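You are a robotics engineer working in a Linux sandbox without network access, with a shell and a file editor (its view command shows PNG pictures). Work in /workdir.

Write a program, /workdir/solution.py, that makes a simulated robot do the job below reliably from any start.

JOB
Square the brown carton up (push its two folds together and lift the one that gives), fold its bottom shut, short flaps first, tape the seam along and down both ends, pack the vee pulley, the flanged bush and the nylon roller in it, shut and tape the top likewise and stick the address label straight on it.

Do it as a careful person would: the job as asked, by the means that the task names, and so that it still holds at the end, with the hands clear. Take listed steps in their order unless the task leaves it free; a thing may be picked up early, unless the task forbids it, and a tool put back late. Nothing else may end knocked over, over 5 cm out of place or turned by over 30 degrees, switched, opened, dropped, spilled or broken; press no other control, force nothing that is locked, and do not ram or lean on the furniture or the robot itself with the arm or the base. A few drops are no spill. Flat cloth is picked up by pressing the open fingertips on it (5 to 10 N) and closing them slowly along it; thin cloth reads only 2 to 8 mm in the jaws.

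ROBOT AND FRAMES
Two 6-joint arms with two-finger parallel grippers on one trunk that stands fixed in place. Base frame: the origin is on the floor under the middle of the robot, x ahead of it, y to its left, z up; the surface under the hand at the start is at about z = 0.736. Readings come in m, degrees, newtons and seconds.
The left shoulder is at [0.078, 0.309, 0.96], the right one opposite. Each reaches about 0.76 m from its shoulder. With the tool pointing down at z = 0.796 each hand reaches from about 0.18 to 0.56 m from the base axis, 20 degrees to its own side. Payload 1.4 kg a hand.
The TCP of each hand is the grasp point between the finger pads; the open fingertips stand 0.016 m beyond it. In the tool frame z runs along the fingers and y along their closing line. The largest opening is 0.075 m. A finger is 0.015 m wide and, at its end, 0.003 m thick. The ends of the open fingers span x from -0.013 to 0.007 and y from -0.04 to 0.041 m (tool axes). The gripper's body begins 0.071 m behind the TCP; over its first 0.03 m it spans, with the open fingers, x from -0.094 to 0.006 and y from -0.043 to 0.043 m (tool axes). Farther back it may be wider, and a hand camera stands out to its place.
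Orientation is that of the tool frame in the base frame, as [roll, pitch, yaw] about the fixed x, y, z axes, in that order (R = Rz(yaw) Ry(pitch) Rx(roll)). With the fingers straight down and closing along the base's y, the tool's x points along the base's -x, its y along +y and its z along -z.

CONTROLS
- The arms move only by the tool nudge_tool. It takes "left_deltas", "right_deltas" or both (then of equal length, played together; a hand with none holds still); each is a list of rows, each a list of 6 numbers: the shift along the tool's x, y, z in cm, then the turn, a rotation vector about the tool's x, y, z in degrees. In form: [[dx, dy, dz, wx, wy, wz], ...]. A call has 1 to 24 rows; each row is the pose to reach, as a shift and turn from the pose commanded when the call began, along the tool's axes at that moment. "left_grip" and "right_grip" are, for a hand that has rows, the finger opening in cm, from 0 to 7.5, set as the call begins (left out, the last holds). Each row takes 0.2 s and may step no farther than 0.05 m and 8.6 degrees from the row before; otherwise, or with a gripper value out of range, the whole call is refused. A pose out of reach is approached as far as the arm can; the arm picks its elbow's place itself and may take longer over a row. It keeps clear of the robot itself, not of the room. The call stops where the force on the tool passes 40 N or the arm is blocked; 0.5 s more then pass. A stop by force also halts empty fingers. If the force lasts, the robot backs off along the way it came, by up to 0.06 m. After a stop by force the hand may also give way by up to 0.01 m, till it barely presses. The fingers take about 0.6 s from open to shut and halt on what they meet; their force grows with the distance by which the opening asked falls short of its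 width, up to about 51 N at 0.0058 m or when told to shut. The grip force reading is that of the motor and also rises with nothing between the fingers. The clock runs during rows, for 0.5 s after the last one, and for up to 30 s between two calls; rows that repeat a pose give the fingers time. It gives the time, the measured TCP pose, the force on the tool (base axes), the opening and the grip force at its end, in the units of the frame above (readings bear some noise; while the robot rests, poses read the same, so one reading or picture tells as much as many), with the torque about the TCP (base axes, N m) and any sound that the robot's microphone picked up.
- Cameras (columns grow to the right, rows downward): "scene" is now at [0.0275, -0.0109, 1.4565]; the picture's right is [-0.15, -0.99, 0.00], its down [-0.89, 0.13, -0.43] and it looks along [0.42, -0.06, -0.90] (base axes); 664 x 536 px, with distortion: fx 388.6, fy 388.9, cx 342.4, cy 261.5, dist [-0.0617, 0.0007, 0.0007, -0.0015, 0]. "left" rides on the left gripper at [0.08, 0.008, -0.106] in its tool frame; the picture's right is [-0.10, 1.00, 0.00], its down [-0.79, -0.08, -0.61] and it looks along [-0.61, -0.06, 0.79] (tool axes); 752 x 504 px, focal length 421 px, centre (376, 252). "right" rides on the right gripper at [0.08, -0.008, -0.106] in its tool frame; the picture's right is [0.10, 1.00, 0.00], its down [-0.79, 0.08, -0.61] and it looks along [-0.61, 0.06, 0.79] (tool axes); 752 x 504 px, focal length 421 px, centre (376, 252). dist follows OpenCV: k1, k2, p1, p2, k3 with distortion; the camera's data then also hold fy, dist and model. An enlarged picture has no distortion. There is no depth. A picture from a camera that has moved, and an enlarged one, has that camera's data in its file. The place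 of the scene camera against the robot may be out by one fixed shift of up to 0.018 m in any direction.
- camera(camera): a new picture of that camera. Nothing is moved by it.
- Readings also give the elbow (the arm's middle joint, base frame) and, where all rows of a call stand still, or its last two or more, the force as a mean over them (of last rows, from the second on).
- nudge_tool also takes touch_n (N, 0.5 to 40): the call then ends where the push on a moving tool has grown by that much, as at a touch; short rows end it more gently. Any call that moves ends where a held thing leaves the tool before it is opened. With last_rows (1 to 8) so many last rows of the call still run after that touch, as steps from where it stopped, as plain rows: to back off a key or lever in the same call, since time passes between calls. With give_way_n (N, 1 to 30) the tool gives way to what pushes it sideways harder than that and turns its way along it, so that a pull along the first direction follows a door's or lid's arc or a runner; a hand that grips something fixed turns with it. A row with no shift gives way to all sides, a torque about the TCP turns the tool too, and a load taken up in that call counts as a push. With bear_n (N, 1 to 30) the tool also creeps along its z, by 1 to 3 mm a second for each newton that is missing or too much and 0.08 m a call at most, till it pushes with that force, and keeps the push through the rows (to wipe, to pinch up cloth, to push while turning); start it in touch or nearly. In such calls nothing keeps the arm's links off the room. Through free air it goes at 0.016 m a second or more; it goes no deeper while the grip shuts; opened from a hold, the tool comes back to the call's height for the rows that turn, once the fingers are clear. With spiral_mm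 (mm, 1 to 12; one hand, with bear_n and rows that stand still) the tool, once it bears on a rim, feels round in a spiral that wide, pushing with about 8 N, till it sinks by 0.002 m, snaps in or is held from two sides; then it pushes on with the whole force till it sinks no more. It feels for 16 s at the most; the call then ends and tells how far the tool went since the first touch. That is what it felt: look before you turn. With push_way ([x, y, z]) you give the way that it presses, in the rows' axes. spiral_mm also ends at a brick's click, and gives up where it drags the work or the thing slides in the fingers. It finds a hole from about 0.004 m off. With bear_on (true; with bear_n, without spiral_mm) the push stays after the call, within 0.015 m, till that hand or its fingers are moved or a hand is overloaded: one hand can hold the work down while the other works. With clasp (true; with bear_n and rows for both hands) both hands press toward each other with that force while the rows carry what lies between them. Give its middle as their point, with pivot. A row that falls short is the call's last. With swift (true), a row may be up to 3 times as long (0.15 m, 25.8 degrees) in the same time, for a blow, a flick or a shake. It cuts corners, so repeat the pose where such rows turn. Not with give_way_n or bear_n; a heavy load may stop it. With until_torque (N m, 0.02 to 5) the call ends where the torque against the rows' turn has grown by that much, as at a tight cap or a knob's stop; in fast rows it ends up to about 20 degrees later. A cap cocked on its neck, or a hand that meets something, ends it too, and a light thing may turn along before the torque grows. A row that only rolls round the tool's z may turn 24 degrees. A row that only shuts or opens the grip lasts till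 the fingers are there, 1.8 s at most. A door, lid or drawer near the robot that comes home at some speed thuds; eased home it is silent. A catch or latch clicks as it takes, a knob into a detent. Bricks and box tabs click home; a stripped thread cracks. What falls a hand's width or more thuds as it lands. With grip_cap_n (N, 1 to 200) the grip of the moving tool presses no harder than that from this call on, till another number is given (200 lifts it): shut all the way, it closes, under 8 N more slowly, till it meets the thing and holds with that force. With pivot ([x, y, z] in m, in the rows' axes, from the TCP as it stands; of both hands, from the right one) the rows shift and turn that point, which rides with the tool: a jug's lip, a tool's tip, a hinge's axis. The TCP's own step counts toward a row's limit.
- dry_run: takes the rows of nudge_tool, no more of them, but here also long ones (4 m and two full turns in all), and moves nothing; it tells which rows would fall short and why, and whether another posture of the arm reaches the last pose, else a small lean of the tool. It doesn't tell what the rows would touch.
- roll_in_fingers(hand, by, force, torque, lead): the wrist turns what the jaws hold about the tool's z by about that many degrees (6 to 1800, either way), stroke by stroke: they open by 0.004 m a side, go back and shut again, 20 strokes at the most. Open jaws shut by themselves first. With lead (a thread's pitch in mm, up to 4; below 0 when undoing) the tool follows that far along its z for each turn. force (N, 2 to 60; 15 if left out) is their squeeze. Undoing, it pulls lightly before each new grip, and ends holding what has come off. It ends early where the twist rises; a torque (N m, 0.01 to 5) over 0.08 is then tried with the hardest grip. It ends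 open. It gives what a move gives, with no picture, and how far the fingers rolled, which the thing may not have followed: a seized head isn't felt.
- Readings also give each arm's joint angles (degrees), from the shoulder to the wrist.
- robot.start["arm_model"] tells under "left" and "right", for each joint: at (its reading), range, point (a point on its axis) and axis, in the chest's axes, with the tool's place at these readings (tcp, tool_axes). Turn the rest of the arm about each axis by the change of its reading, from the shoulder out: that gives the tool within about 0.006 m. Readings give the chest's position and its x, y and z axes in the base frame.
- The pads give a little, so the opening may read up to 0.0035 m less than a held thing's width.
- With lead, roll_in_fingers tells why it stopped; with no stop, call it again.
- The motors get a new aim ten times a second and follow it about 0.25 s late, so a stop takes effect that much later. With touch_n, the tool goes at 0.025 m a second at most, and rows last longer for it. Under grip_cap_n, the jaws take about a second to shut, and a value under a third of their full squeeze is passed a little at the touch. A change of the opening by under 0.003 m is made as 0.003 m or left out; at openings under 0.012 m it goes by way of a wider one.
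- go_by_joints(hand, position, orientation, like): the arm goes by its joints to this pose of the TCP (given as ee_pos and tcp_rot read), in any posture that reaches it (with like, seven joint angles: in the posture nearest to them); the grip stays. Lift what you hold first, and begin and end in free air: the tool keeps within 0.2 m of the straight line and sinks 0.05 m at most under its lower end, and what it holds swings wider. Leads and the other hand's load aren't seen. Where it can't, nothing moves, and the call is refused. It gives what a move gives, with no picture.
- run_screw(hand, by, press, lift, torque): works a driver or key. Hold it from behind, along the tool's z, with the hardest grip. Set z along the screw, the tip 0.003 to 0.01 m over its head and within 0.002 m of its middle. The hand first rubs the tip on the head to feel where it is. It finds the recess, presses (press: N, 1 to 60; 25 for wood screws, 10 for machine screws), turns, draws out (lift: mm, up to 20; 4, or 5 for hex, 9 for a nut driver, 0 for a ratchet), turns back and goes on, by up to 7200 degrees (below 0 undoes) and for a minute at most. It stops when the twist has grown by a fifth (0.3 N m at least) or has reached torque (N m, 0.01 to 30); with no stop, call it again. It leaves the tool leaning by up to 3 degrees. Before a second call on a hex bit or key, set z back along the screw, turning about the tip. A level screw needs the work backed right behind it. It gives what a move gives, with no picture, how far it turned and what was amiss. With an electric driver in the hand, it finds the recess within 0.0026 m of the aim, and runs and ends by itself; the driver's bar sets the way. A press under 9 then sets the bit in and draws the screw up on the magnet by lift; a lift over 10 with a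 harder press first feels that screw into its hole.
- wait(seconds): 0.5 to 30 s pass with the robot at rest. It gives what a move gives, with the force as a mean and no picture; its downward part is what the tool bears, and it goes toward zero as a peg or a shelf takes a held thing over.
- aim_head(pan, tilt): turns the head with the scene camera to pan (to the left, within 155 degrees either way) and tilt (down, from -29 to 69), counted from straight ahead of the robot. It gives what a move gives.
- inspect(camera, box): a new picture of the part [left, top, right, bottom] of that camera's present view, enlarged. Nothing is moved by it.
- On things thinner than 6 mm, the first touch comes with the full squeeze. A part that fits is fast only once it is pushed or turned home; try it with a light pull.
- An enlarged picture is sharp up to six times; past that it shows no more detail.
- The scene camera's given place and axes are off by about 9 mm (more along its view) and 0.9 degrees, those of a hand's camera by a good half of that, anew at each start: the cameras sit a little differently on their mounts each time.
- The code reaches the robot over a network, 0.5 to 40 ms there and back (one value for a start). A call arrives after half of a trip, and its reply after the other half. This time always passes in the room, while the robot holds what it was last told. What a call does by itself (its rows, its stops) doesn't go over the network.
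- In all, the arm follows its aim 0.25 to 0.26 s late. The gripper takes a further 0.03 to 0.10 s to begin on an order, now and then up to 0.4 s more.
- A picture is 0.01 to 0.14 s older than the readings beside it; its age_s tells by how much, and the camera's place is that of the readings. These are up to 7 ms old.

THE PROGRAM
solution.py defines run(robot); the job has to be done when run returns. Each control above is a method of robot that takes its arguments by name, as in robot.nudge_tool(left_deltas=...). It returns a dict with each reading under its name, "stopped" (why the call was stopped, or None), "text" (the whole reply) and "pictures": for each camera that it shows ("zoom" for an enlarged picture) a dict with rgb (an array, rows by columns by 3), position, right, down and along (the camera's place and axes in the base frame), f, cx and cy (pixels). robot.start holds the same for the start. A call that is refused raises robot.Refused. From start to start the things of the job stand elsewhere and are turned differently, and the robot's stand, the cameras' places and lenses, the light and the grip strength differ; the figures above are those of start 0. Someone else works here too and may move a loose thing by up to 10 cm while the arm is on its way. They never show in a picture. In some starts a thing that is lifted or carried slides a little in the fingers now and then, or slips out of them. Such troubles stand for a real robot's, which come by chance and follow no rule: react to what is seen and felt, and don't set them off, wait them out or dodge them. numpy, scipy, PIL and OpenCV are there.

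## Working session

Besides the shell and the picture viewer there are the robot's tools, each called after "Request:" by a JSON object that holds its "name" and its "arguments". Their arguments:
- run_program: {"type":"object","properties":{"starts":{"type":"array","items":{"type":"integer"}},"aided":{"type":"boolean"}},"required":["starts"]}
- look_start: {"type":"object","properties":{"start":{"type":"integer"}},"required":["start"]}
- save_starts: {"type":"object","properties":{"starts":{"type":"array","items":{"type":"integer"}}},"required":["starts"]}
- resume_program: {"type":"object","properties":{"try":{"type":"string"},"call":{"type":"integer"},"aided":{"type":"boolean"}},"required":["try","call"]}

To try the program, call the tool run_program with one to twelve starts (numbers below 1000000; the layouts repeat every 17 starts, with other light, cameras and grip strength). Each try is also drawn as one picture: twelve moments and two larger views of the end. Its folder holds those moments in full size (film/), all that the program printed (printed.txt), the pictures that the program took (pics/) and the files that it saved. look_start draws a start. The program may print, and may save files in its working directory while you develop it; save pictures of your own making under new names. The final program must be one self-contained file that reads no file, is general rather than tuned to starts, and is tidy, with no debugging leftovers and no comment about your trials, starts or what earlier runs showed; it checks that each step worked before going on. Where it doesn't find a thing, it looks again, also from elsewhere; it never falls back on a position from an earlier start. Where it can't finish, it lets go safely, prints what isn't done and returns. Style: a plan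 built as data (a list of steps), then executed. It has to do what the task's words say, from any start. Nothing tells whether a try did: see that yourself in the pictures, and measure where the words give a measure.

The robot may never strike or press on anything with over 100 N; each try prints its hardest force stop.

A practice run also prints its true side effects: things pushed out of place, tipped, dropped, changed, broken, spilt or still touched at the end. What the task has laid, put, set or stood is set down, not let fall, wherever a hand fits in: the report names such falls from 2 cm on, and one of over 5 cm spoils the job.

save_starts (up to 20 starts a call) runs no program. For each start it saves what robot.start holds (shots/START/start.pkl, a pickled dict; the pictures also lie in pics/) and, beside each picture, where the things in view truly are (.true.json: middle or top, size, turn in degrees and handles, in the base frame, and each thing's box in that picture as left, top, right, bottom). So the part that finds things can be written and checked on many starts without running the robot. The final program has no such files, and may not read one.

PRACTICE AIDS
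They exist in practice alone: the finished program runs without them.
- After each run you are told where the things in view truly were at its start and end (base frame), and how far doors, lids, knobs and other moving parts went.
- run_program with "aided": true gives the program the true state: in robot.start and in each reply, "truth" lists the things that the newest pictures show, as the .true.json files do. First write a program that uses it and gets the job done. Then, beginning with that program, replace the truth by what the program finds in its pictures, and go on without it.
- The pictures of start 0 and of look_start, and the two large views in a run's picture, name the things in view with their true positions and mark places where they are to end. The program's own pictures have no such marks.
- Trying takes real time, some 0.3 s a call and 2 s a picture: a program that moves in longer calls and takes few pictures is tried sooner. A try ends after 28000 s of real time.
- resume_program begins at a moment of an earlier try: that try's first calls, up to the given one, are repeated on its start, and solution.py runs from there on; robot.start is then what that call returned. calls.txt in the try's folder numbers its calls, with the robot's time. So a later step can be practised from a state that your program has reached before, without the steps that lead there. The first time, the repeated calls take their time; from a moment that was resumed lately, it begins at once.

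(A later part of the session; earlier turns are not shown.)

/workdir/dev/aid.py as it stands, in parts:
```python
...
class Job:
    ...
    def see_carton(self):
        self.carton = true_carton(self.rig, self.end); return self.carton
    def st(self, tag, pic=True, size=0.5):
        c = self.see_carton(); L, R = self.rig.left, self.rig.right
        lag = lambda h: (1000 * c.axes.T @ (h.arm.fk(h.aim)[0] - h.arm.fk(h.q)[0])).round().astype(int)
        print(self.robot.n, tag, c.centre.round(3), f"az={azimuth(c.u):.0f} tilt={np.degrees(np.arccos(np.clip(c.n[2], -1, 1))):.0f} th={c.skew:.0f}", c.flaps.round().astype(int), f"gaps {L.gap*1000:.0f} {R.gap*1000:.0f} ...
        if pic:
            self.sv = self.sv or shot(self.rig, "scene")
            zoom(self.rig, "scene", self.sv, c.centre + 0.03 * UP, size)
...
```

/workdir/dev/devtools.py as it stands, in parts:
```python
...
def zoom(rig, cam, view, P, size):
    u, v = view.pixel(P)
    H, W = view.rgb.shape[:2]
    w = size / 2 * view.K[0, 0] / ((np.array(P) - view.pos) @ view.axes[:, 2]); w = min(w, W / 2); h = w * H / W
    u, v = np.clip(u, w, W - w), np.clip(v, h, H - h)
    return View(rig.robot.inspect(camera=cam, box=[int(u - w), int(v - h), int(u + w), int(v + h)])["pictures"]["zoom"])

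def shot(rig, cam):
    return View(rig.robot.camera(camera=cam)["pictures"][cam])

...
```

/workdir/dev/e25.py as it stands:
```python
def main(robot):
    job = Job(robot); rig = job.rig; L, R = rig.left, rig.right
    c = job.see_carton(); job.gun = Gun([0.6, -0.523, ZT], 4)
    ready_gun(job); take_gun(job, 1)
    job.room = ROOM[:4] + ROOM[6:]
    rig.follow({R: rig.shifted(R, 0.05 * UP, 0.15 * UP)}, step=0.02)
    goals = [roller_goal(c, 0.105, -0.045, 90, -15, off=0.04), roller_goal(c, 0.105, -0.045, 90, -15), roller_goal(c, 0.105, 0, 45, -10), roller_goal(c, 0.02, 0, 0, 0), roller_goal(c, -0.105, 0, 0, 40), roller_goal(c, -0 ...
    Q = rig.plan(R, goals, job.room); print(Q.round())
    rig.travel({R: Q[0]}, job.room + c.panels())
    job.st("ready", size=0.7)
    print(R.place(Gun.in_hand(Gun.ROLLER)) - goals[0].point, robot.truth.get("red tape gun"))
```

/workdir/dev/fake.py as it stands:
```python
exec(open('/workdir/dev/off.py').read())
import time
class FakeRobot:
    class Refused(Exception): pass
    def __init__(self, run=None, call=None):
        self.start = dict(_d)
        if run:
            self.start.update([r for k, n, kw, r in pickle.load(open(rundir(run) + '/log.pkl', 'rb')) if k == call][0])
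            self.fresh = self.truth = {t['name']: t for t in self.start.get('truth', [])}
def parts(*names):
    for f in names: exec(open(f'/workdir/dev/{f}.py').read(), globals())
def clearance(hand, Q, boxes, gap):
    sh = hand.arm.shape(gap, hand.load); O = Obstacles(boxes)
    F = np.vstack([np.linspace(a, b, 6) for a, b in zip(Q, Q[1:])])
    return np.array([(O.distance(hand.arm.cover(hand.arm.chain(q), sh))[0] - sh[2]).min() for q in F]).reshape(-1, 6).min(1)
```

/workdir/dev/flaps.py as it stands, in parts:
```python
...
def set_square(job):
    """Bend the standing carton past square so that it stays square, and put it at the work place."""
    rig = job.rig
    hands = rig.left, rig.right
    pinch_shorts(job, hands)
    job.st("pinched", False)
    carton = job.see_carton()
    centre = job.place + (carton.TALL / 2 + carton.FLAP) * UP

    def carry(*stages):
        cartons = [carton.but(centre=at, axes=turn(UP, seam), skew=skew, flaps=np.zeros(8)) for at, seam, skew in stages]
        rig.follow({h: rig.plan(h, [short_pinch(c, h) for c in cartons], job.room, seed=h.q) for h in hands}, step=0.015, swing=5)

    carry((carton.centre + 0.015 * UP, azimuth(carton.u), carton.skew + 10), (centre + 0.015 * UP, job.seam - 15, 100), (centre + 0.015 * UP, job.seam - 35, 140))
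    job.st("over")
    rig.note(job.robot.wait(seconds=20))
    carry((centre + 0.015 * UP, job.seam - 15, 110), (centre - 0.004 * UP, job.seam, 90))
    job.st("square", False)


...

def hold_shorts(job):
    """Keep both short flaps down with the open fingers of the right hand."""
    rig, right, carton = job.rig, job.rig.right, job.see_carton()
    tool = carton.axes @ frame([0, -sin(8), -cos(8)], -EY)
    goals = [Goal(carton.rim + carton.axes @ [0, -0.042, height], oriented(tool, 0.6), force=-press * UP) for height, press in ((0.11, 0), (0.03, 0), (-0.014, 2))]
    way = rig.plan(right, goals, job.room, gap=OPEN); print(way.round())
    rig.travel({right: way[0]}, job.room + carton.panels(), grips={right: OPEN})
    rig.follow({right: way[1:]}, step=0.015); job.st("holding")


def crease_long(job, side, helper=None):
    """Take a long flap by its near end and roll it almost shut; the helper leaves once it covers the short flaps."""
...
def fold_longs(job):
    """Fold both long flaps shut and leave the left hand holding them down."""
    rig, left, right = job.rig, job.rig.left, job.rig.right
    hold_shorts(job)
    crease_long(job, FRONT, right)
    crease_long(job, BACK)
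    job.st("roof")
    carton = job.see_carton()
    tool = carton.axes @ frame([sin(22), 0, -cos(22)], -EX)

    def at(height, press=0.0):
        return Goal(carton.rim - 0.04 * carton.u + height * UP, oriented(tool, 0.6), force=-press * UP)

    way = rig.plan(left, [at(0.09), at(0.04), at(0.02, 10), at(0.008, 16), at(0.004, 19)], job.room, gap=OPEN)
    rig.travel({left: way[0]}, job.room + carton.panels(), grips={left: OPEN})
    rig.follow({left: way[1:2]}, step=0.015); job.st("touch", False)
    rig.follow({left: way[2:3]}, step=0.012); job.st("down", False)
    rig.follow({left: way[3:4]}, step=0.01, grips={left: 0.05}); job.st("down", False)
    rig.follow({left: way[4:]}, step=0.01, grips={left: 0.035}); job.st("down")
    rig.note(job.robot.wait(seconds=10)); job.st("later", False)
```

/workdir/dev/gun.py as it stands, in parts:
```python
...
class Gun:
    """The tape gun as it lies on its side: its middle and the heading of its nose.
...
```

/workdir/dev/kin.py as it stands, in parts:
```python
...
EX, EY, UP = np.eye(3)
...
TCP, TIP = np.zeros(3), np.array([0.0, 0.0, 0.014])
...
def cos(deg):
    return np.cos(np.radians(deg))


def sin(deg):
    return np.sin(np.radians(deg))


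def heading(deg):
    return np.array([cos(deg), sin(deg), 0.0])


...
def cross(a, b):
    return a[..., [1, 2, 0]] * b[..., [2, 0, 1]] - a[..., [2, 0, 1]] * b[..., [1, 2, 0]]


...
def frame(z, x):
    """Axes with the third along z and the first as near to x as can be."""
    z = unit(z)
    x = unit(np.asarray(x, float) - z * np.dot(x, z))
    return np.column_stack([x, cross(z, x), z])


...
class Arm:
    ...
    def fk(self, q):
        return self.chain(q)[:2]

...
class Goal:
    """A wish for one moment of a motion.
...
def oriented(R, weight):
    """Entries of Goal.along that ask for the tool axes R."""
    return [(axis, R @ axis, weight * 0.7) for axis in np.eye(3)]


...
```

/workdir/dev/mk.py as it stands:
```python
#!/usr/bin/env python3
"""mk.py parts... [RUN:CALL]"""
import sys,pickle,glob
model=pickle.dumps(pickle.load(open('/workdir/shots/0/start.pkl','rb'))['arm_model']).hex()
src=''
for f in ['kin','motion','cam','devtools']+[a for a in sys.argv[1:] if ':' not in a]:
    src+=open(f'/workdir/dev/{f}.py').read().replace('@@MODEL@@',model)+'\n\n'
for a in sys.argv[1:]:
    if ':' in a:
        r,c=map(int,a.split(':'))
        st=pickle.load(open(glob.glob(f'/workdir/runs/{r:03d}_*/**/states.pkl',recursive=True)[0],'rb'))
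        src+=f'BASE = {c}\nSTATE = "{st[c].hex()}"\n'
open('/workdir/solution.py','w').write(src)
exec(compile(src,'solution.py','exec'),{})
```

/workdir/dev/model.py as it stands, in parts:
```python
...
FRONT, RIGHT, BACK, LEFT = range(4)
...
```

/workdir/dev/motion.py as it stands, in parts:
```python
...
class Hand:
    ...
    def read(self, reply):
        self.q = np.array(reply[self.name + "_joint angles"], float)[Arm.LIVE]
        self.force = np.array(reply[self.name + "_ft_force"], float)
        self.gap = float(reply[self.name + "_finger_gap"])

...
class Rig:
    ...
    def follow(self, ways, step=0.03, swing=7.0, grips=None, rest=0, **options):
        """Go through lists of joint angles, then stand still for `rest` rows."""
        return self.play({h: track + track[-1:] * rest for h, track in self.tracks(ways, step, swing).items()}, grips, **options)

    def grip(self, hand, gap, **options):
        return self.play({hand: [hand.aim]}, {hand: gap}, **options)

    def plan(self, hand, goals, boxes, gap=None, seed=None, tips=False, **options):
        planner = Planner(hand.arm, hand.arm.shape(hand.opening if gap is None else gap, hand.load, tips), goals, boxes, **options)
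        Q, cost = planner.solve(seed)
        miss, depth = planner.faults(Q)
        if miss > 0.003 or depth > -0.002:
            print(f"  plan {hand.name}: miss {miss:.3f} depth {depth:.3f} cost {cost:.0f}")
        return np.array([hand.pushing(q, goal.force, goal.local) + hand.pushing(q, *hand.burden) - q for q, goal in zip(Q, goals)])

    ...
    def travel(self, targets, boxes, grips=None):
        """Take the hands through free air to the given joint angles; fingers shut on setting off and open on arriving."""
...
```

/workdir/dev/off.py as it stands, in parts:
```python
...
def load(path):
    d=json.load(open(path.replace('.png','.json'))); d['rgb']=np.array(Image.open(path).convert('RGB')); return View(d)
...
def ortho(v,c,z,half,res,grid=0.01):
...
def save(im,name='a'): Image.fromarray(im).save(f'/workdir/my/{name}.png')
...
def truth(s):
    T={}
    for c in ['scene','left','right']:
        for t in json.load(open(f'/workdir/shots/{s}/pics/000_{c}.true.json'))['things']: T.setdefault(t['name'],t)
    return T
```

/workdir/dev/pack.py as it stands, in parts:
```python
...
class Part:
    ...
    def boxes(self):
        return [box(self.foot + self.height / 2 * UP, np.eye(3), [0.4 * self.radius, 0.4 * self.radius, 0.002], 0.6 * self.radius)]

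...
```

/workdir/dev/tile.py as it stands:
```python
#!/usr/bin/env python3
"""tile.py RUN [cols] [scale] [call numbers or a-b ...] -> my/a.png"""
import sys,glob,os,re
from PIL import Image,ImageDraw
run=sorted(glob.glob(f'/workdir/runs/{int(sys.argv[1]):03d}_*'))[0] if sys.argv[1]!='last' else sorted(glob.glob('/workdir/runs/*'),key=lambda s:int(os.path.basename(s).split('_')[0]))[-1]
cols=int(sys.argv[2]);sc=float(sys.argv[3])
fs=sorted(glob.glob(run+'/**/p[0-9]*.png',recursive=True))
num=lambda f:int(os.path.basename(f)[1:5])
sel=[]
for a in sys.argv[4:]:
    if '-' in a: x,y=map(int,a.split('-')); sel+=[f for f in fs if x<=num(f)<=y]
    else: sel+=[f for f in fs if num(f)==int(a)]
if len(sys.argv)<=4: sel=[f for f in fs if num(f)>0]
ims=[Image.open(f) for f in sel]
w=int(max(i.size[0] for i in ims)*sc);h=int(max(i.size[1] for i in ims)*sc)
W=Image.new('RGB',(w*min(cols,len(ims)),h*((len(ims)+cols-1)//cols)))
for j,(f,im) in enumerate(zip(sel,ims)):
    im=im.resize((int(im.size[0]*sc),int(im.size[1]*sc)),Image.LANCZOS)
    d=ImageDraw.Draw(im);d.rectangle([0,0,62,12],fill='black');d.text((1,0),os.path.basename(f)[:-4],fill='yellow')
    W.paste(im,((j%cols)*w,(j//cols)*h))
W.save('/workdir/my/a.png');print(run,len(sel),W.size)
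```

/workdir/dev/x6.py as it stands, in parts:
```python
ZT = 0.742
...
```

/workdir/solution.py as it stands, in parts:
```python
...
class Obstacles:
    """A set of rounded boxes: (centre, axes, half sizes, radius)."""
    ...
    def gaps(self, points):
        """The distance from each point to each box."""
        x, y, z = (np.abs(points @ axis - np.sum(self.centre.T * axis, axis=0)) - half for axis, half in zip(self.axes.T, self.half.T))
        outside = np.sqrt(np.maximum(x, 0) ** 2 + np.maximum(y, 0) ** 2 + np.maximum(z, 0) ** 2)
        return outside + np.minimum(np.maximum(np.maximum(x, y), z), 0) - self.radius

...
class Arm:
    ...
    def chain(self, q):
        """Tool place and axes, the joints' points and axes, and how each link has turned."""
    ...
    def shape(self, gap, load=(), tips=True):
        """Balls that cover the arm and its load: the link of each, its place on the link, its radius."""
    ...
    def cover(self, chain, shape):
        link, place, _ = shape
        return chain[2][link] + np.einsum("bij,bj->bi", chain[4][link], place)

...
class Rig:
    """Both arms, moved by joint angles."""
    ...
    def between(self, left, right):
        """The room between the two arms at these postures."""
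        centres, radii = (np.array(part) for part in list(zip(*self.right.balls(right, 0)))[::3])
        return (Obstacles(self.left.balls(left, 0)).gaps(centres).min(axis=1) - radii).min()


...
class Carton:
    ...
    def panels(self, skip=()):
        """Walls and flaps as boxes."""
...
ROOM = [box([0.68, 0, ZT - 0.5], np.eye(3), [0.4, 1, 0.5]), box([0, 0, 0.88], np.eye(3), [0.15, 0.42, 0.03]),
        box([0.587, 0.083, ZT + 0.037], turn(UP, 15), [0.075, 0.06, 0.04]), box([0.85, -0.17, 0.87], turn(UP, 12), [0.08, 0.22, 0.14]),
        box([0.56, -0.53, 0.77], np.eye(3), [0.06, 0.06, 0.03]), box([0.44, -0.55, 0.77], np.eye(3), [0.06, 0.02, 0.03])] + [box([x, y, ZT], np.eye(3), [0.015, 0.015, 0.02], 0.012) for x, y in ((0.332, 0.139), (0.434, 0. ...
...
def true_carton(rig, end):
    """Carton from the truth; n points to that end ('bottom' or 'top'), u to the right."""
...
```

View /workdir/my/a.png

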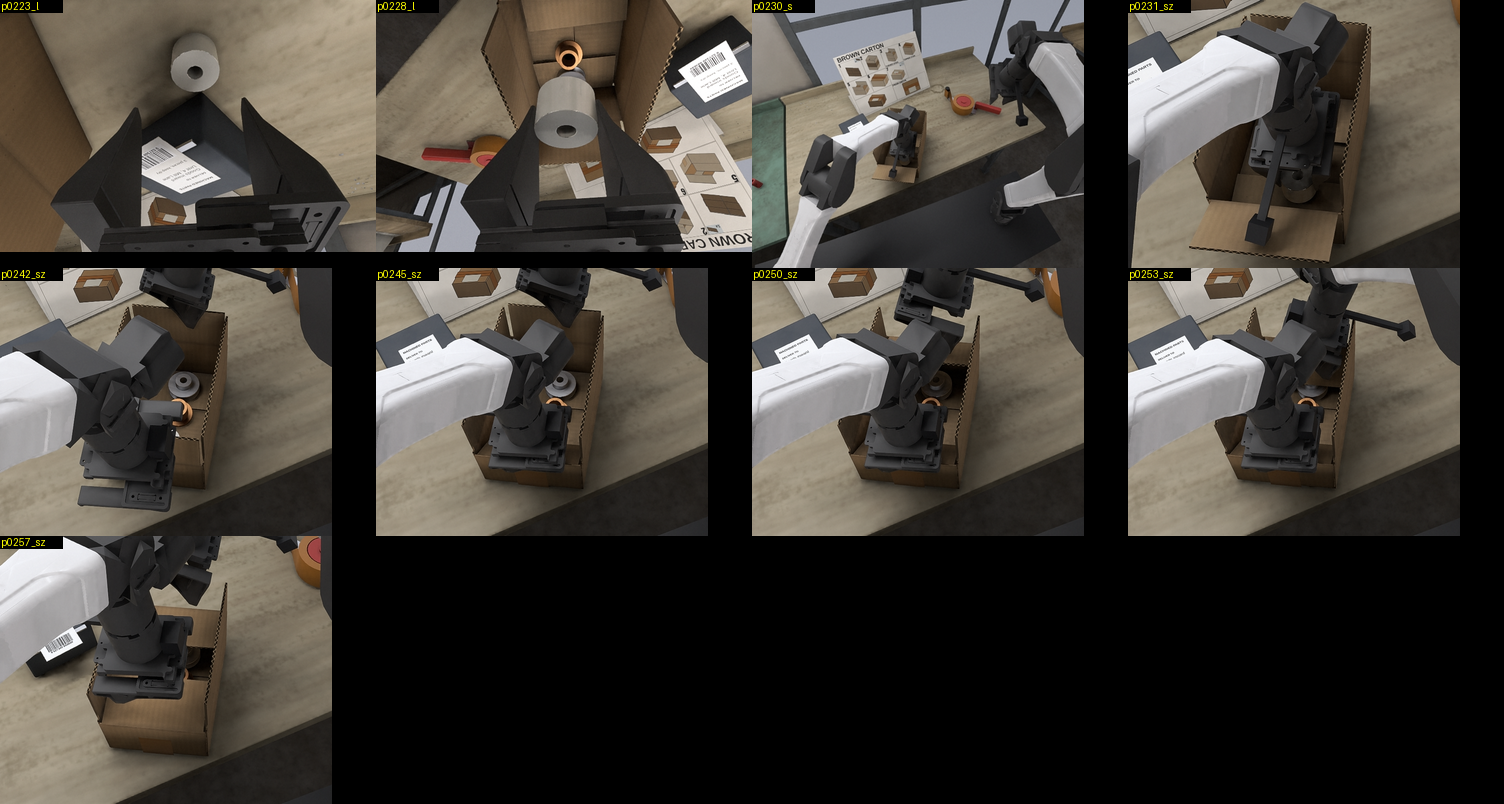

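```bash
cd /workdir; python3 - <<'E'
s=open('dev/flaps.py').read()
s=s.replace("""    hold_shorts(job)
    crease_long(job, FRONT, right)""","""    crease_long(job, FRONT, right)""").replace("""job.st("pinched", False)
    rig.follow({left: way[2:5]}""","""job.st("pinched", False)
    if helper:
        hold_shorts(job)
    rig.follow({left: way[2:5]}""")
open('dev/flaps.py','w').write(s)
E
python3 dev/mk.py model x6 aid flaps gun pack e32 45:256
```

```text
(no output)
```

Request:
{"name": "resume_program", "arguments": {"try": "045_start6", "call": 256, "aided": true}}

```text
start 6: the program crashed; ended at 578 s after 0 calls; force stops 0; side effects: none; picture: runs/047_start6/film.png
truly, at the start (base frame, m): brown carton middle [0.444, -0.187, 0.744], turned -96.0 degrees; vee pulley middle [0.332, 0.139, 0.756], turned -128.0 degrees; brown carton inside top [0.403, -0.182, 0.82], turned -96.0 degrees; flanged bush middle [0.434, 0.184, 0.757], turned 146.0 degrees; nylon roller middle [0.451, 0.069, 0.758], turned -34.0 degrees; address label middle [0.555, 0.074, 0.817], turned -75.0 degrees; top nut middle [0.378, 0.557, 0.749], turned 94.0 degrees; brown carton left bottom flap middle [0.366, -0.148, 0.75], turned to 0.0 degrees (shut 90.0, open 0.0); brown carton front bottom flap middle [0.359, -0.178, 0.744], turned to 0.0 degrees (shut 90.0, open 0.0); die spring middle [0.485, 0.524, 0.767], turned -86.0 degrees; brown carton left wall middle [0.448, -0.157, 0.75], turned to 2.0 degrees (shut 90.0, open 0.0); brown carton back bottom flap middle [0.343, -0.327, 0.753], turned to 0.0 degrees (shut 90.0, open 0.0); brown carton back wall middle [0.429, -0.336, 0.753], turned to 178.0 degrees (shut 90.0, open 0.0); strip guide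 middle [0.343, 0.71, 0.747], turned -80.0 degrees; backing plate middle [0.468, 0.643, 0.752], turned -89.0 degrees; brown carton left top flap middle [0.53, -0.165, 0.75], turned to 0.0 degrees (shut 90.0, open 0.0)
truly, at the end (base frame, m): brown carton middle [0.386, -0.154, 0.792], turned 152.0 degrees; vee pulley middle [0.475, -0.126, 0.763], turned -127.0 degrees; flanged bush middle [0.429, -0.102, 0.763], turned 133.0 degrees; address label middle [0.555, 0.075, 0.817], turned -75.0 degrees; brown carton left top flap middle [0.479, -0.118, 0.838], turned to 87.0 degrees (shut 90.0, open 0.0); brown carton right top flap middle [0.359, -0.051, 0.841], turned to 81.8 degrees (shut 90.0, open 0.0); brown carton front top flap middle [0.386, -0.153, 0.878], turned to 0.6 degrees (shut 90.0, open 0.0); brown carton back top flap middle [0.452, -0.015, 0.878], turned to 0.2 degrees (shut 90.0, open 0.0); brown carton left wall middle [0.514, -0.134, 0.792], turned to 87.4 degrees (shut 90.0, open 0.0); brown carton right wall middle [0.325, -0.034, 0.792], turned to 87.4 degrees (shut 90.0, open 0.0); brown carton back wall middle [0.452, -0.015, 0.792], turned to 92.6 degrees (shut 90.0, open 0.0); brown carton left bottom flap middle [0.479, -0.118, 0.747], turned to 89.7 degrees (shut 90.0, open 0.0); brown carton right bottom flap middle [0.359, -0.051, 0.747], turned to 89.7 degrees (shut 90.0, open 0.0); brown carton front bottom flap middle [0.404, -0.12, 0.744], turned to 90.0 degrees (shut 90.0, open 0.0); brown carton back bottom flap middle [0.434, -0.049, 0.744], turned to 90.0 degrees (shut 90.0, open 0.0); label feeder middle [0.587, 0.083, 0.779], turned -75.0 degrees
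truly, parts that move: brown carton left bottom flap turns from 90 (shut) to 0 (open) degrees: 0 at the start, 0 to 89.7 on the way, 89.7 at the end; brown carton front bottom flap turns from 90 (shut) to 0 (open) degrees: 0 at the start, 0 to 90 on the way, 90 at the end; brown carton left wall turns from 90 (shut) to 0 (open) degrees: 2 at the start, 2 to 87.4 on the way, 87.4 at the end; brown carton back bottom flap turns from 90 (shut) to 0 (open) degrees: 0 at the start, 0 to 90 on the way, 90 at the end; brown carton back wall turns from 90 (shut) to 0 (open) degrees: 178 at the start, 92.6 to 178 on the way, 92.6 at the end; brown carton left top flap turns from 90 (shut) to 0 (open) degrees: 0 at the start, 0 to 87 on the way, 87 at the end; brown carton right top flap turns from 90 (shut) to 0 (open) degrees: 81.8 at the start, 81.8 to 81.8 on the way, 81.8 at the end; brown carton front top flap turns from 90 (shut) to 0 (open) degrees: 0.6 at the start, 0.6 to 0.6 on the way, 0.6 at the end
[[ 75.  20. 148. -70. 125.   3.]
 [ 70.  24. 126. -31. 128.  19.]
 [ 59.  24. 142. -46. 108.  40.]
 [ 48.  42. 147. -71.  88.  77.]
 [ 56.  21. 159. -80.  97.  35.]]
Traceback (most recent call last):
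  File "solution.py", line 652, in run
    main(spy)
    ~~~~^^^^^
  File "solution.py", line 1082, in main
    fold_longs(job)
    ~~~~~~~~~~^^^^^
  File "solution.py", line 936, in fold_longs
    crease_long(job, FRONT, right)
    ~~~~~~~~~~~^^^^^^^^^^^^^^^^^^^
  File "solution.py", line 918, in crease_long
    rig.travel({left: way[0]}, job.room + carton.panels(), grips={left: 0.05})
    ~~~~~~~~~~^^^^^^^^^^^^^^^^^^^^^^^^^^^^^^^^^^^^^^^^^^^^^^^^^^^^^^^^^^^^^^^^
  File "solution.py", line 526, in travel
    raise Failed("no free way for the arm")
<run_path>.Failed: no free way for the arm
```

```bash
cd /workdir; python3 dev/tile.py last 3 0.6
```

```text
Traceback (most recent call last):
  File "/workdir/dev/tile.py", line 15, in <module>
    w=int(max(i.size[0] for i in ims)*sc);h=int(max(i.size[1] for i in ims)*sc)
          ~~~^^^^^^^^^^^^^^^^^^^^^^^^
ValueError: max() iterable argument is empty
```

View /workdir/my/a.png

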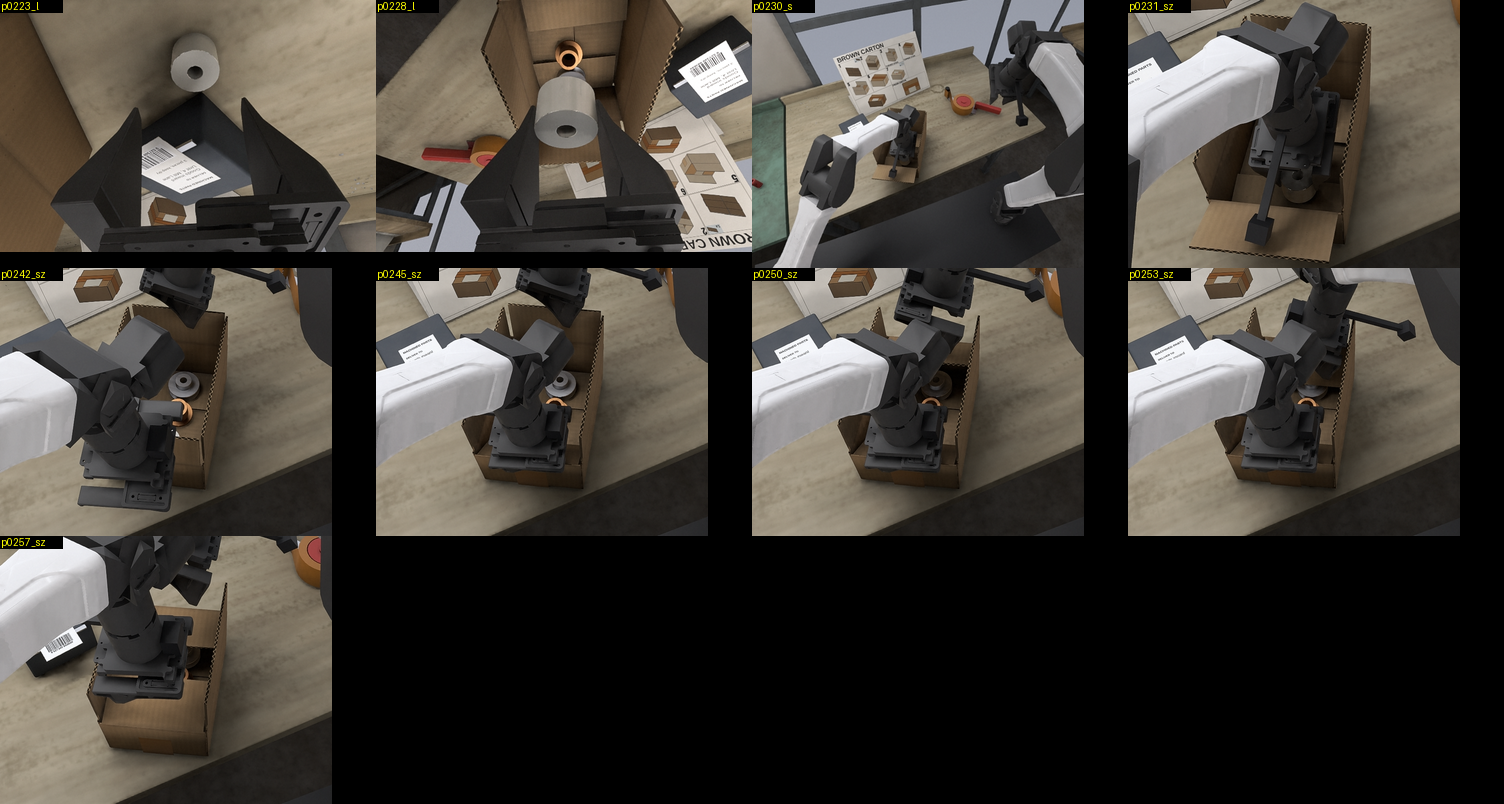

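```bash
cd /workdir; sed -i 's#^cols=int#os.path.exists("/workdir/my/a.png") and os.remove("/workdir/my/a.png")\ncols=int#' dev/tile.py
cat > dev/dry.py <<'E'
#!/usr/bin/env python3
"""dry.py RUN:CALL : run solution.py on a kinematic stand-in"""
import sys,pickle,glob,os,numpy as np,time
r,c=map(int,sys.argv[1].split(':'))
G={}; exec(compile(open('/workdir/solution.py').read(),'solution.py','exec'),G)
d=pickle.load(open('/workdir/shots/6/start.pkl','rb'))
d.update([x for k,n,kw,x in pickle.load(open(glob.glob(f'/workdir/runs/{r:03d}_*')[0]+'/log.pkl','rb')) if k==c][0])
rigs=[]; R0=G['Rig'].__init__
def init(self,robot): R0(self,robot); rigs.append(self)
G['Rig'].__init__=init
class Fake:
    class Refused(Exception): pass
    start=d; t=0
    def __getattr__(self,name):
        def call(**kw):
            o={k:v for k,v in d.items() if k in G['STD']}; o['stopped']=None; o['pictures']={}
            if name in('camera','inspect'): o['pictures']={**d['pictures'],'zoom':d['pictures']['scene']}
            if name=='nudge_tool': Fake.t+=0.5+0.2*max(len(kw.get(h+'_deltas',[])) for h in('left','right'))
            if name=='wait': Fake.t+=kw['seconds']
            for h in (rigs[0].left,rigs[0].right):
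                o[h.name+'_joint angles']=np.insert(h.aim,2,0); o[h.name+'_finger_gap']=h.opening
            return o
        return call
os.makedirs('/tmp/dry',exist_ok=True); os.chdir('/tmp/dry'); t=time.time()
G['run'](Fake()); print('sim s',Fake.t,'cpu',time.time()-t)
E
cat > /tmp/t.py <<'E'
exec(open('/workdir/dev/fake.py').read()); parts('model','x6','aid','flaps','gun')
rb=FakeRobot(45,256); rig=Rig(rb); L,R=rig.left,rig.right
c=true_carton(rig,'top'); print(L.q,R.q)
q=np.array([75,20,148,-70,125,3.])
print(rig.between(q,R.q), rig.between(L.q,R.q))
sh=L.arm.shape(0.05); O=Obstacles(ROOM[:4]+c.panels()); g=O.gaps(L.arm.cover(L.arm.chain(q),sh))-sh[2][:,None]; print(g.min(0))
E
python3 /tmp/t.py
```

```text
[ 49.3  40.7  58.1  79.5  85.7 -68.4] [ 17.2  34.1  70.1  62.7  73.7 -44.1]
0.1488807905592059 0.043983433452888285
[0.1265 0.0046 0.2664 0.447  0.0698 0.2351 0.1286 0.0654 0.027  0.1655 0.1031 0.068  0.1583 0.2178 0.1947 0.1542]
```

```bash
cd /workdir; cat >> dev/aid.py <<'E'
    def park(self, *hands):
        self.rig.travel({h: np.array([-20., -10, 100, 60, 90, 0]) for h in hands}, self.room + self.see_carton().panels())
E
cat > dev/e32.py <<'E'
def main(robot):
    job = Job(robot, "top"); rig = job.rig; L, R = rig.left, rig.right
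    job.room = ROOM[:4] + Gun([0.585, -0.49, ZT], 45).boxes()
    job.park(L, R)
    fold_longs(job)
E
python3 dev/mk.py model x6 aid flaps gun pack e32 45:256; python3 dev/dry.py 45:256 2>&1 | cut -c1-150
```

```text
[[ 75.  20. 148. -70. 125.   3.]
 [ 70.  23. 126. -31. 128.  19.]
 [ 59.  24. 142. -45. 108.  40.]
 [ 48.  42. 147. -71.  88.  77.]
 [ 56.  21. 159. -80.  97.  35.]]
Traceback (most recent call last):
  File "/workdir/dev/dry.py", line 25, in <module>
    G['run'](Fake()); print('sim s',Fake.t,'cpu',time.time()-t)
    ~~~~~~~~^^^^^^^^
  File "solution.py", line 652, in run
    main(spy)
    ~~~~^^^^^
  File "solution.py", line 1085, in main
    fold_longs(job)
    ~~~~~~~~~~^^^^^
  File "solution.py", line 938, in fold_longs
    crease_long(job, FRONT, right)
    ~~~~~~~~~~~^^^^^^^^^^^^^^^^^^^
  File "solution.py", line 920, in crease_long
    rig.travel({left: way[0]}, job.room + carton.panels(), grips={left: 0.05})
    ~~~~~~~~~~^^^^^^^^^^^^^^^^^^^^^^^^^^^^^^^^^^^^^^^^^^^^^^^^^^^^^^^^^^^^^^^^
  File "solution.py", line 526, in travel
    raise Failed("no free way for the arm")
Failed: no free way for the arm
```

```bash
cd /workdir; cat > /tmp/t.py <<'E'
exec(open('/workdir/dev/off.py').read())
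ims=[]
for s in range(17):
    T=truth(s); v=load(f'/workdir/shots/{s}/pics/000_scene.png')
    f=lambda n:(np.array(T[n]['centre'][:2]).round(2).tolist(),round(T[n]['yaw'])) if n in T else None
    z=T['brown carton']['centre'][2]-0.002
    print(s,round(z,3),'cart',f('brown carton'),'lab',f('address label'),'gun',f('red tape gun'),[f(n)[0] if f(n) else None for n in('vee pulley','flanged bush','nylon roller')])
    im=ortho(v,(0.55,-0.15),z,0.5,0.0032,grid=0)
    P=lambda p:(int((0.35-p[1])/0.0032),int((1.05-p[0])/0.0032))
    for c,col in(((0.43,-0.087),(0,255,0)),((0.47,-0.044),(255,0,0))):
        u=heading(-30)[:2];w=heading(60)[:2]
        cv2.polylines(im,[np.array([P(np.array(c)+a*0.105*u+b*0.075*w) for a,b in((1,1),(1,-1),(-1,-1),(-1,1))])],True,col,1)
    cv2.putText(im,str(s),(3,15),0,0.5,(255,255,0),1); ims.append(im)
ims.append(ims[0]*0)
save(np.vstack([np.hstack(ims[i*6:i*6+6]) for i in range(3)]))
E
python3 /tmp/t.py
```

```text
0 0.736 cart ([0.36, -0.17], -105) lab ([0.45, 0.15], -85) gun None [[0.32, 0.02], [0.39, 0.04], [0.29, 0.13]]
1 0.748 cart ([0.49, -0.16], -65) lab ([0.51, 0.16], -95) gun None [[0.41, 0.06], [0.54, 0.02], [0.34, -0.03]]Traceback (most recent call last):
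  File "/tmp/t.py", line 6, in <module>
    z=T['brown carton']['centre'][2]-0.002
      ~^^^^^^^^^^^^^^^^
KeyError: 'brown carton'
```

View /workdir/my/a.png

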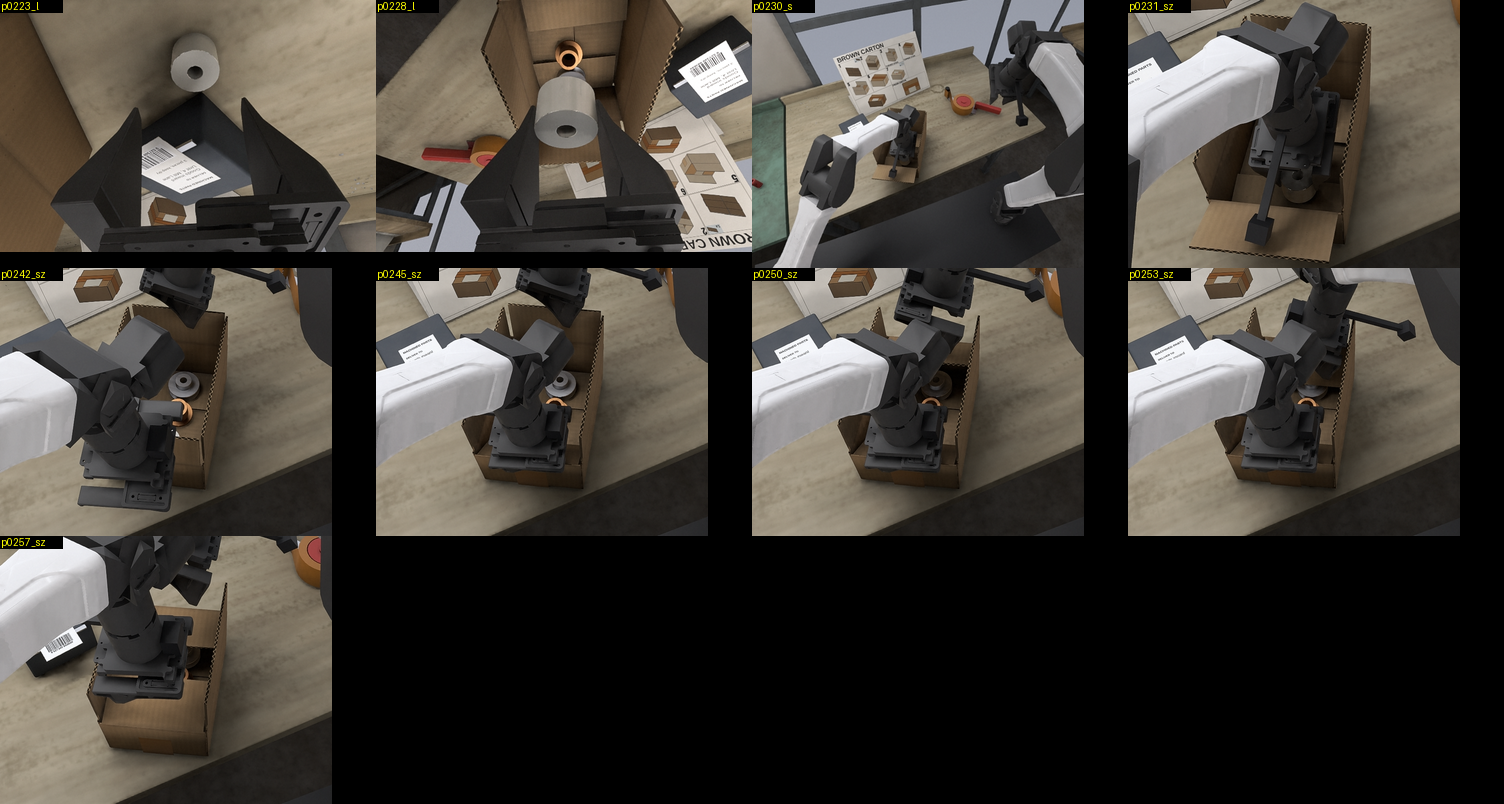

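```bash
cd /workdir; rm -f my/a.png; echo 'os.path.exists("/workdir/my/a.png") and os.remove("/workdir/my/a.png")' >> dev/off.py
sed -i "s/z=T\['brown carton'\]\['centre'\]\[2\]-0.002/z=next(T[n]['centre'][2]-h for n,h in(('address label',0.075),('vee pulley',0.014),('nylon roller',0.016),('flanged bush',0.015)) if n in T)/" /tmp/t.py; python3 /tmp/t.py; ls runs | head -12
```

```text
0 0.736 cart ([0.36, -0.17], -105) lab ([0.45, 0.15], -85) gun None [[0.32, 0.02], [0.39, 0.04], [0.29, 0.13]]
1 0.748 cart ([0.49, -0.16], -65) lab ([0.51, 0.16], -95) gun None [[0.41, 0.06], [0.54, 0.02], [0.34, -0.03]]
2 0.742 cart None lab ([0.64, 0.05], -98) gun ([0.4, -0.52], 11) [[0.49, 0.07], [0.53, 0.16], [0.39, 0.07]]
3 0.733 cart ([0.38, -0.14], -52) lab ([0.59, 0.1], -95) gun None [[0.49, 0.17], [0.37, 0.16], [0.44, 0.05]]
4 0.747 cart ([0.47, -0.17], -72) lab ([0.49, 0.11], -93) gun None [[0.39, 0.19], [0.33, 0.04], [0.33, -0.04]]
5 0.735 cart None lab ([0.59, 0.1], -99) gun None [[0.61, -0.09], [0.46, 0.01], [0.33, 0.07]]
6 0.742 cart ([0.44, -0.19], -96) lab ([0.56, 0.07], -75) gun None [[0.33, 0.14], [0.43, 0.18], [0.45, 0.07]]
7 0.732 cart None lab ([0.6, 0.1], -92) gun None [[0.35, 0.14], [0.53, 0.23], [0.35, 0.0]]
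8 0.745 cart ([0.43, -0.15], -70) lab ([0.52, 0.1], -89) gun None [[0.6, -0.03], [0.34, 0.17], [0.38, 0.05]]
9 0.74 cart ([0.46, -0.16], -87) lab ([0.67, 0.16], -121) gun None [[0.46, 0.02], [0.42, 0.2], [0.51, 0.09]]
10 0.749 cart ([0.44, -0.14], -64) lab ([0.64, 0.16], -117) gun None [[0.63, -0.0], [0.31, 0.05], [0.48, 0.08]]
11 0.733 cart ([0.49, -0.15], -104) lab ([0.64, 0.12], -96) gun None [[0.54, 0.01], [0.38, 0.18], [0.46, 0.06]]
12 0.75 cart ([0.52, -0.14], -87) lab ([0.64, 0.12], -87) gun None [[0.55, 0.2], [0.38, 0.17], [0.64, 0.02]]
13 0.74 cart ([0.38, -0.18], -78) lab ([0.47, 0.19], -70) gun ([0.51, -0.58], 17) [[0.52, 0.01], [0.36, 0.1], [0.6, 0.05]]
14 0.738 cart ([0.44, -0.18], -84) lab ([0.49, 0.19], -100) gun None [[0.31, 0.13], [0.46, 0.05], [0.56, -0.03]]
15 0.749 cart ([0.49, -0.17], -57) lab ([0.56, 0.06], -102) gun None [[0.34, -0.02], [0.39, 0.08], [0.35, 0.16]]
16 0.746 cart None lab ([0.63, 0.03], -103) gun None [[0.35, -0.11], [0.54, 0.14], [0.39, 0.21]]
002_start0
003_start0
004_start0
005_start0
006_start0
007_start0
008_start0
009_start0
010_start6
011_start6
012_start6
013_start6
```

View /workdir/my/a.png

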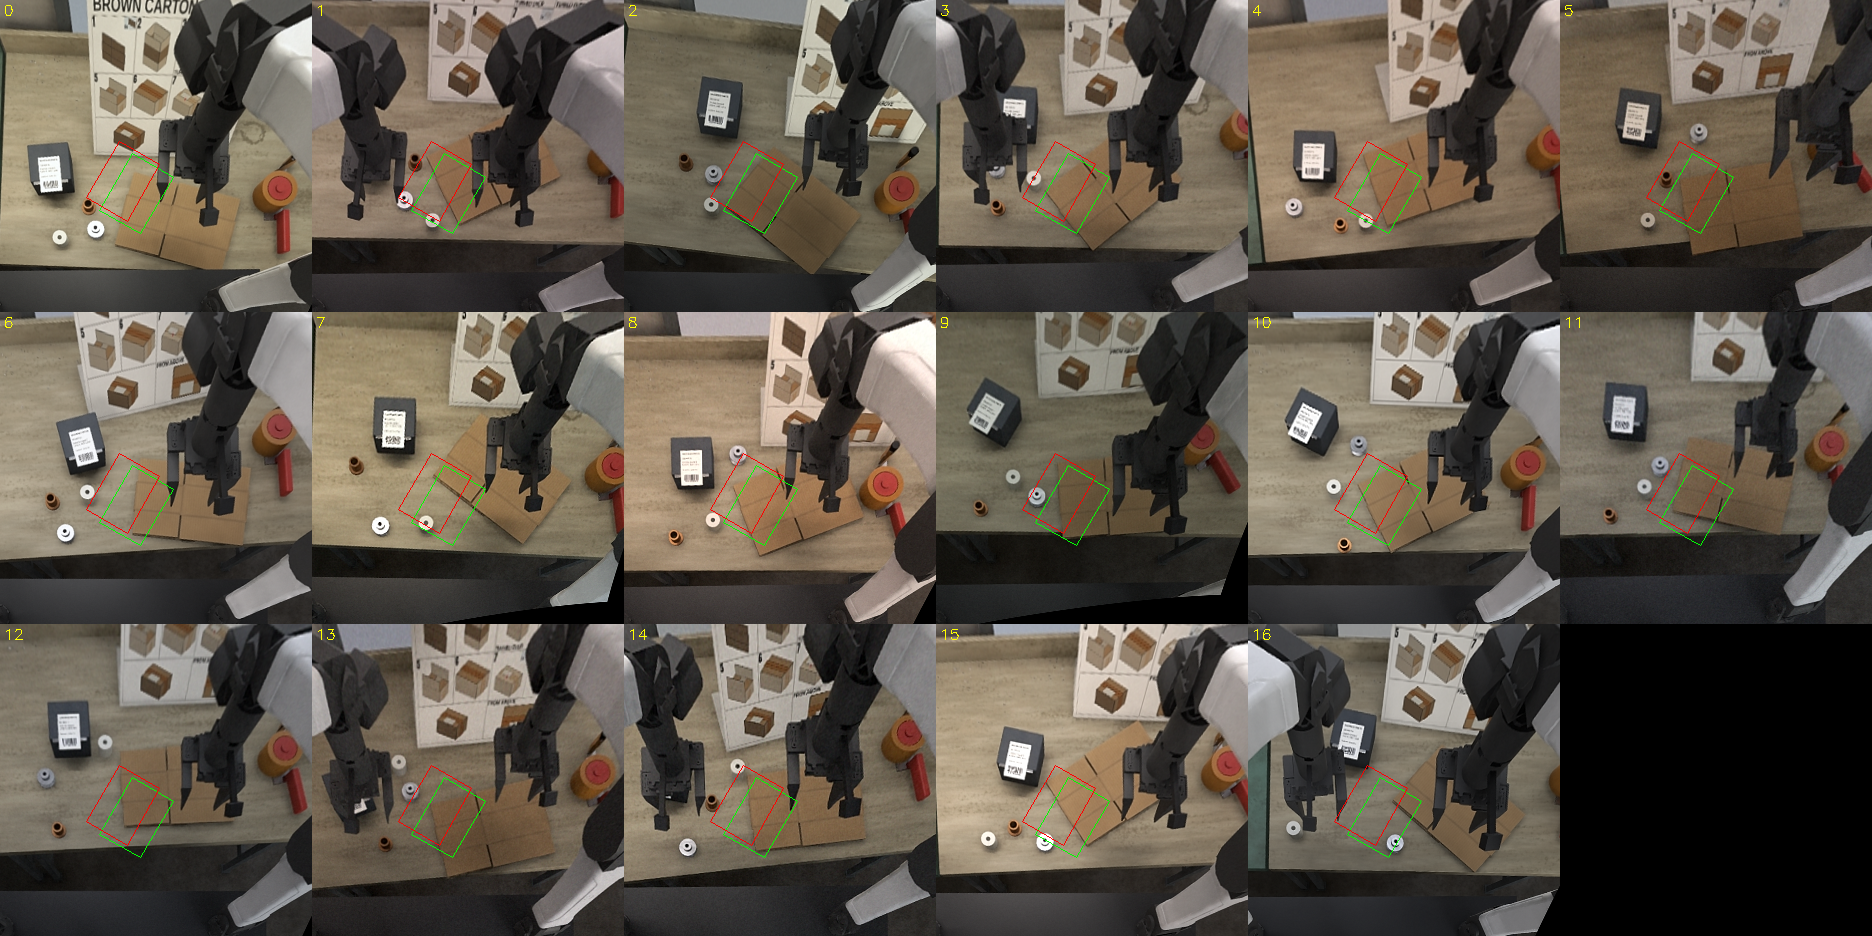

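```bash
cd /workdir
cat > dev/e33.py <<'E'
def main(robot):
    job = Job(robot, "top"); rig = job.rig; L, R = rig.left, rig.right
    job.room = ROOM
    job.park(R)
    sv = shot(rig, "scene")
    def st(tag, cam=True):
        t = robot.fresh.get("address label"); p, T = L.arm.fk(L.q)
        print(robot.n, tag, L.gap, L.force, t and ((np.array(t["centre"]) - p) @ T, {k: v for k, v in t.items() if k not in ("box", "name")}))
        zoom(rig, "scene", sv, p + 0.03 * T[:, 2], 0.25)
        if cam: shot(rig, "left")
    c = np.array([0.555, 0.075, 0.817]); a = heading(15)
    best = None
    def tool(a, tilt, s): return frame(a * cos(tilt) - UP * sin(tilt), s * cross(UP, a))
    G = lambda p, a, tilt, s: Goal(p, oriented(tool(a, tilt, s), 1), local=TCP)
    e = c - 0.05 * a
    for s in (1, -1):
        Q = rig.plan(L, [G(e - 0.05 * a + 0.015 * UP, a, 15, s), G(e, a, 15, s), G(e - 0.01 * a + 0.02 * UP, a, 15, s), G(e - 0.03 * a + 0.05 * UP, a, 15, s), G(e - 0.05 * a + 0.11 * UP, a, 15, s)], job.room, gap=0.03)
        print(s, Q.round())
        if s == 1: best = Q
    Q, s = best, 1
    rig.travel({L: Q[0]}, job.room, grips={L: 0.03}); st("before")
    rig.follow({L: Q[1:2]}, step=0.01); st("at")
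    rig.grip(L, 0); st("pinched", False)
    rig.follow({L: Q[2:3]}, step=0.006); st("up", False)
    rig.follow({L: Q[3:]}, step=0.008); st("free")
    shot(rig, "right")
E
python3 dev/mk.py model x6 aid flaps gun pack e33
```

```text
(no output)
```

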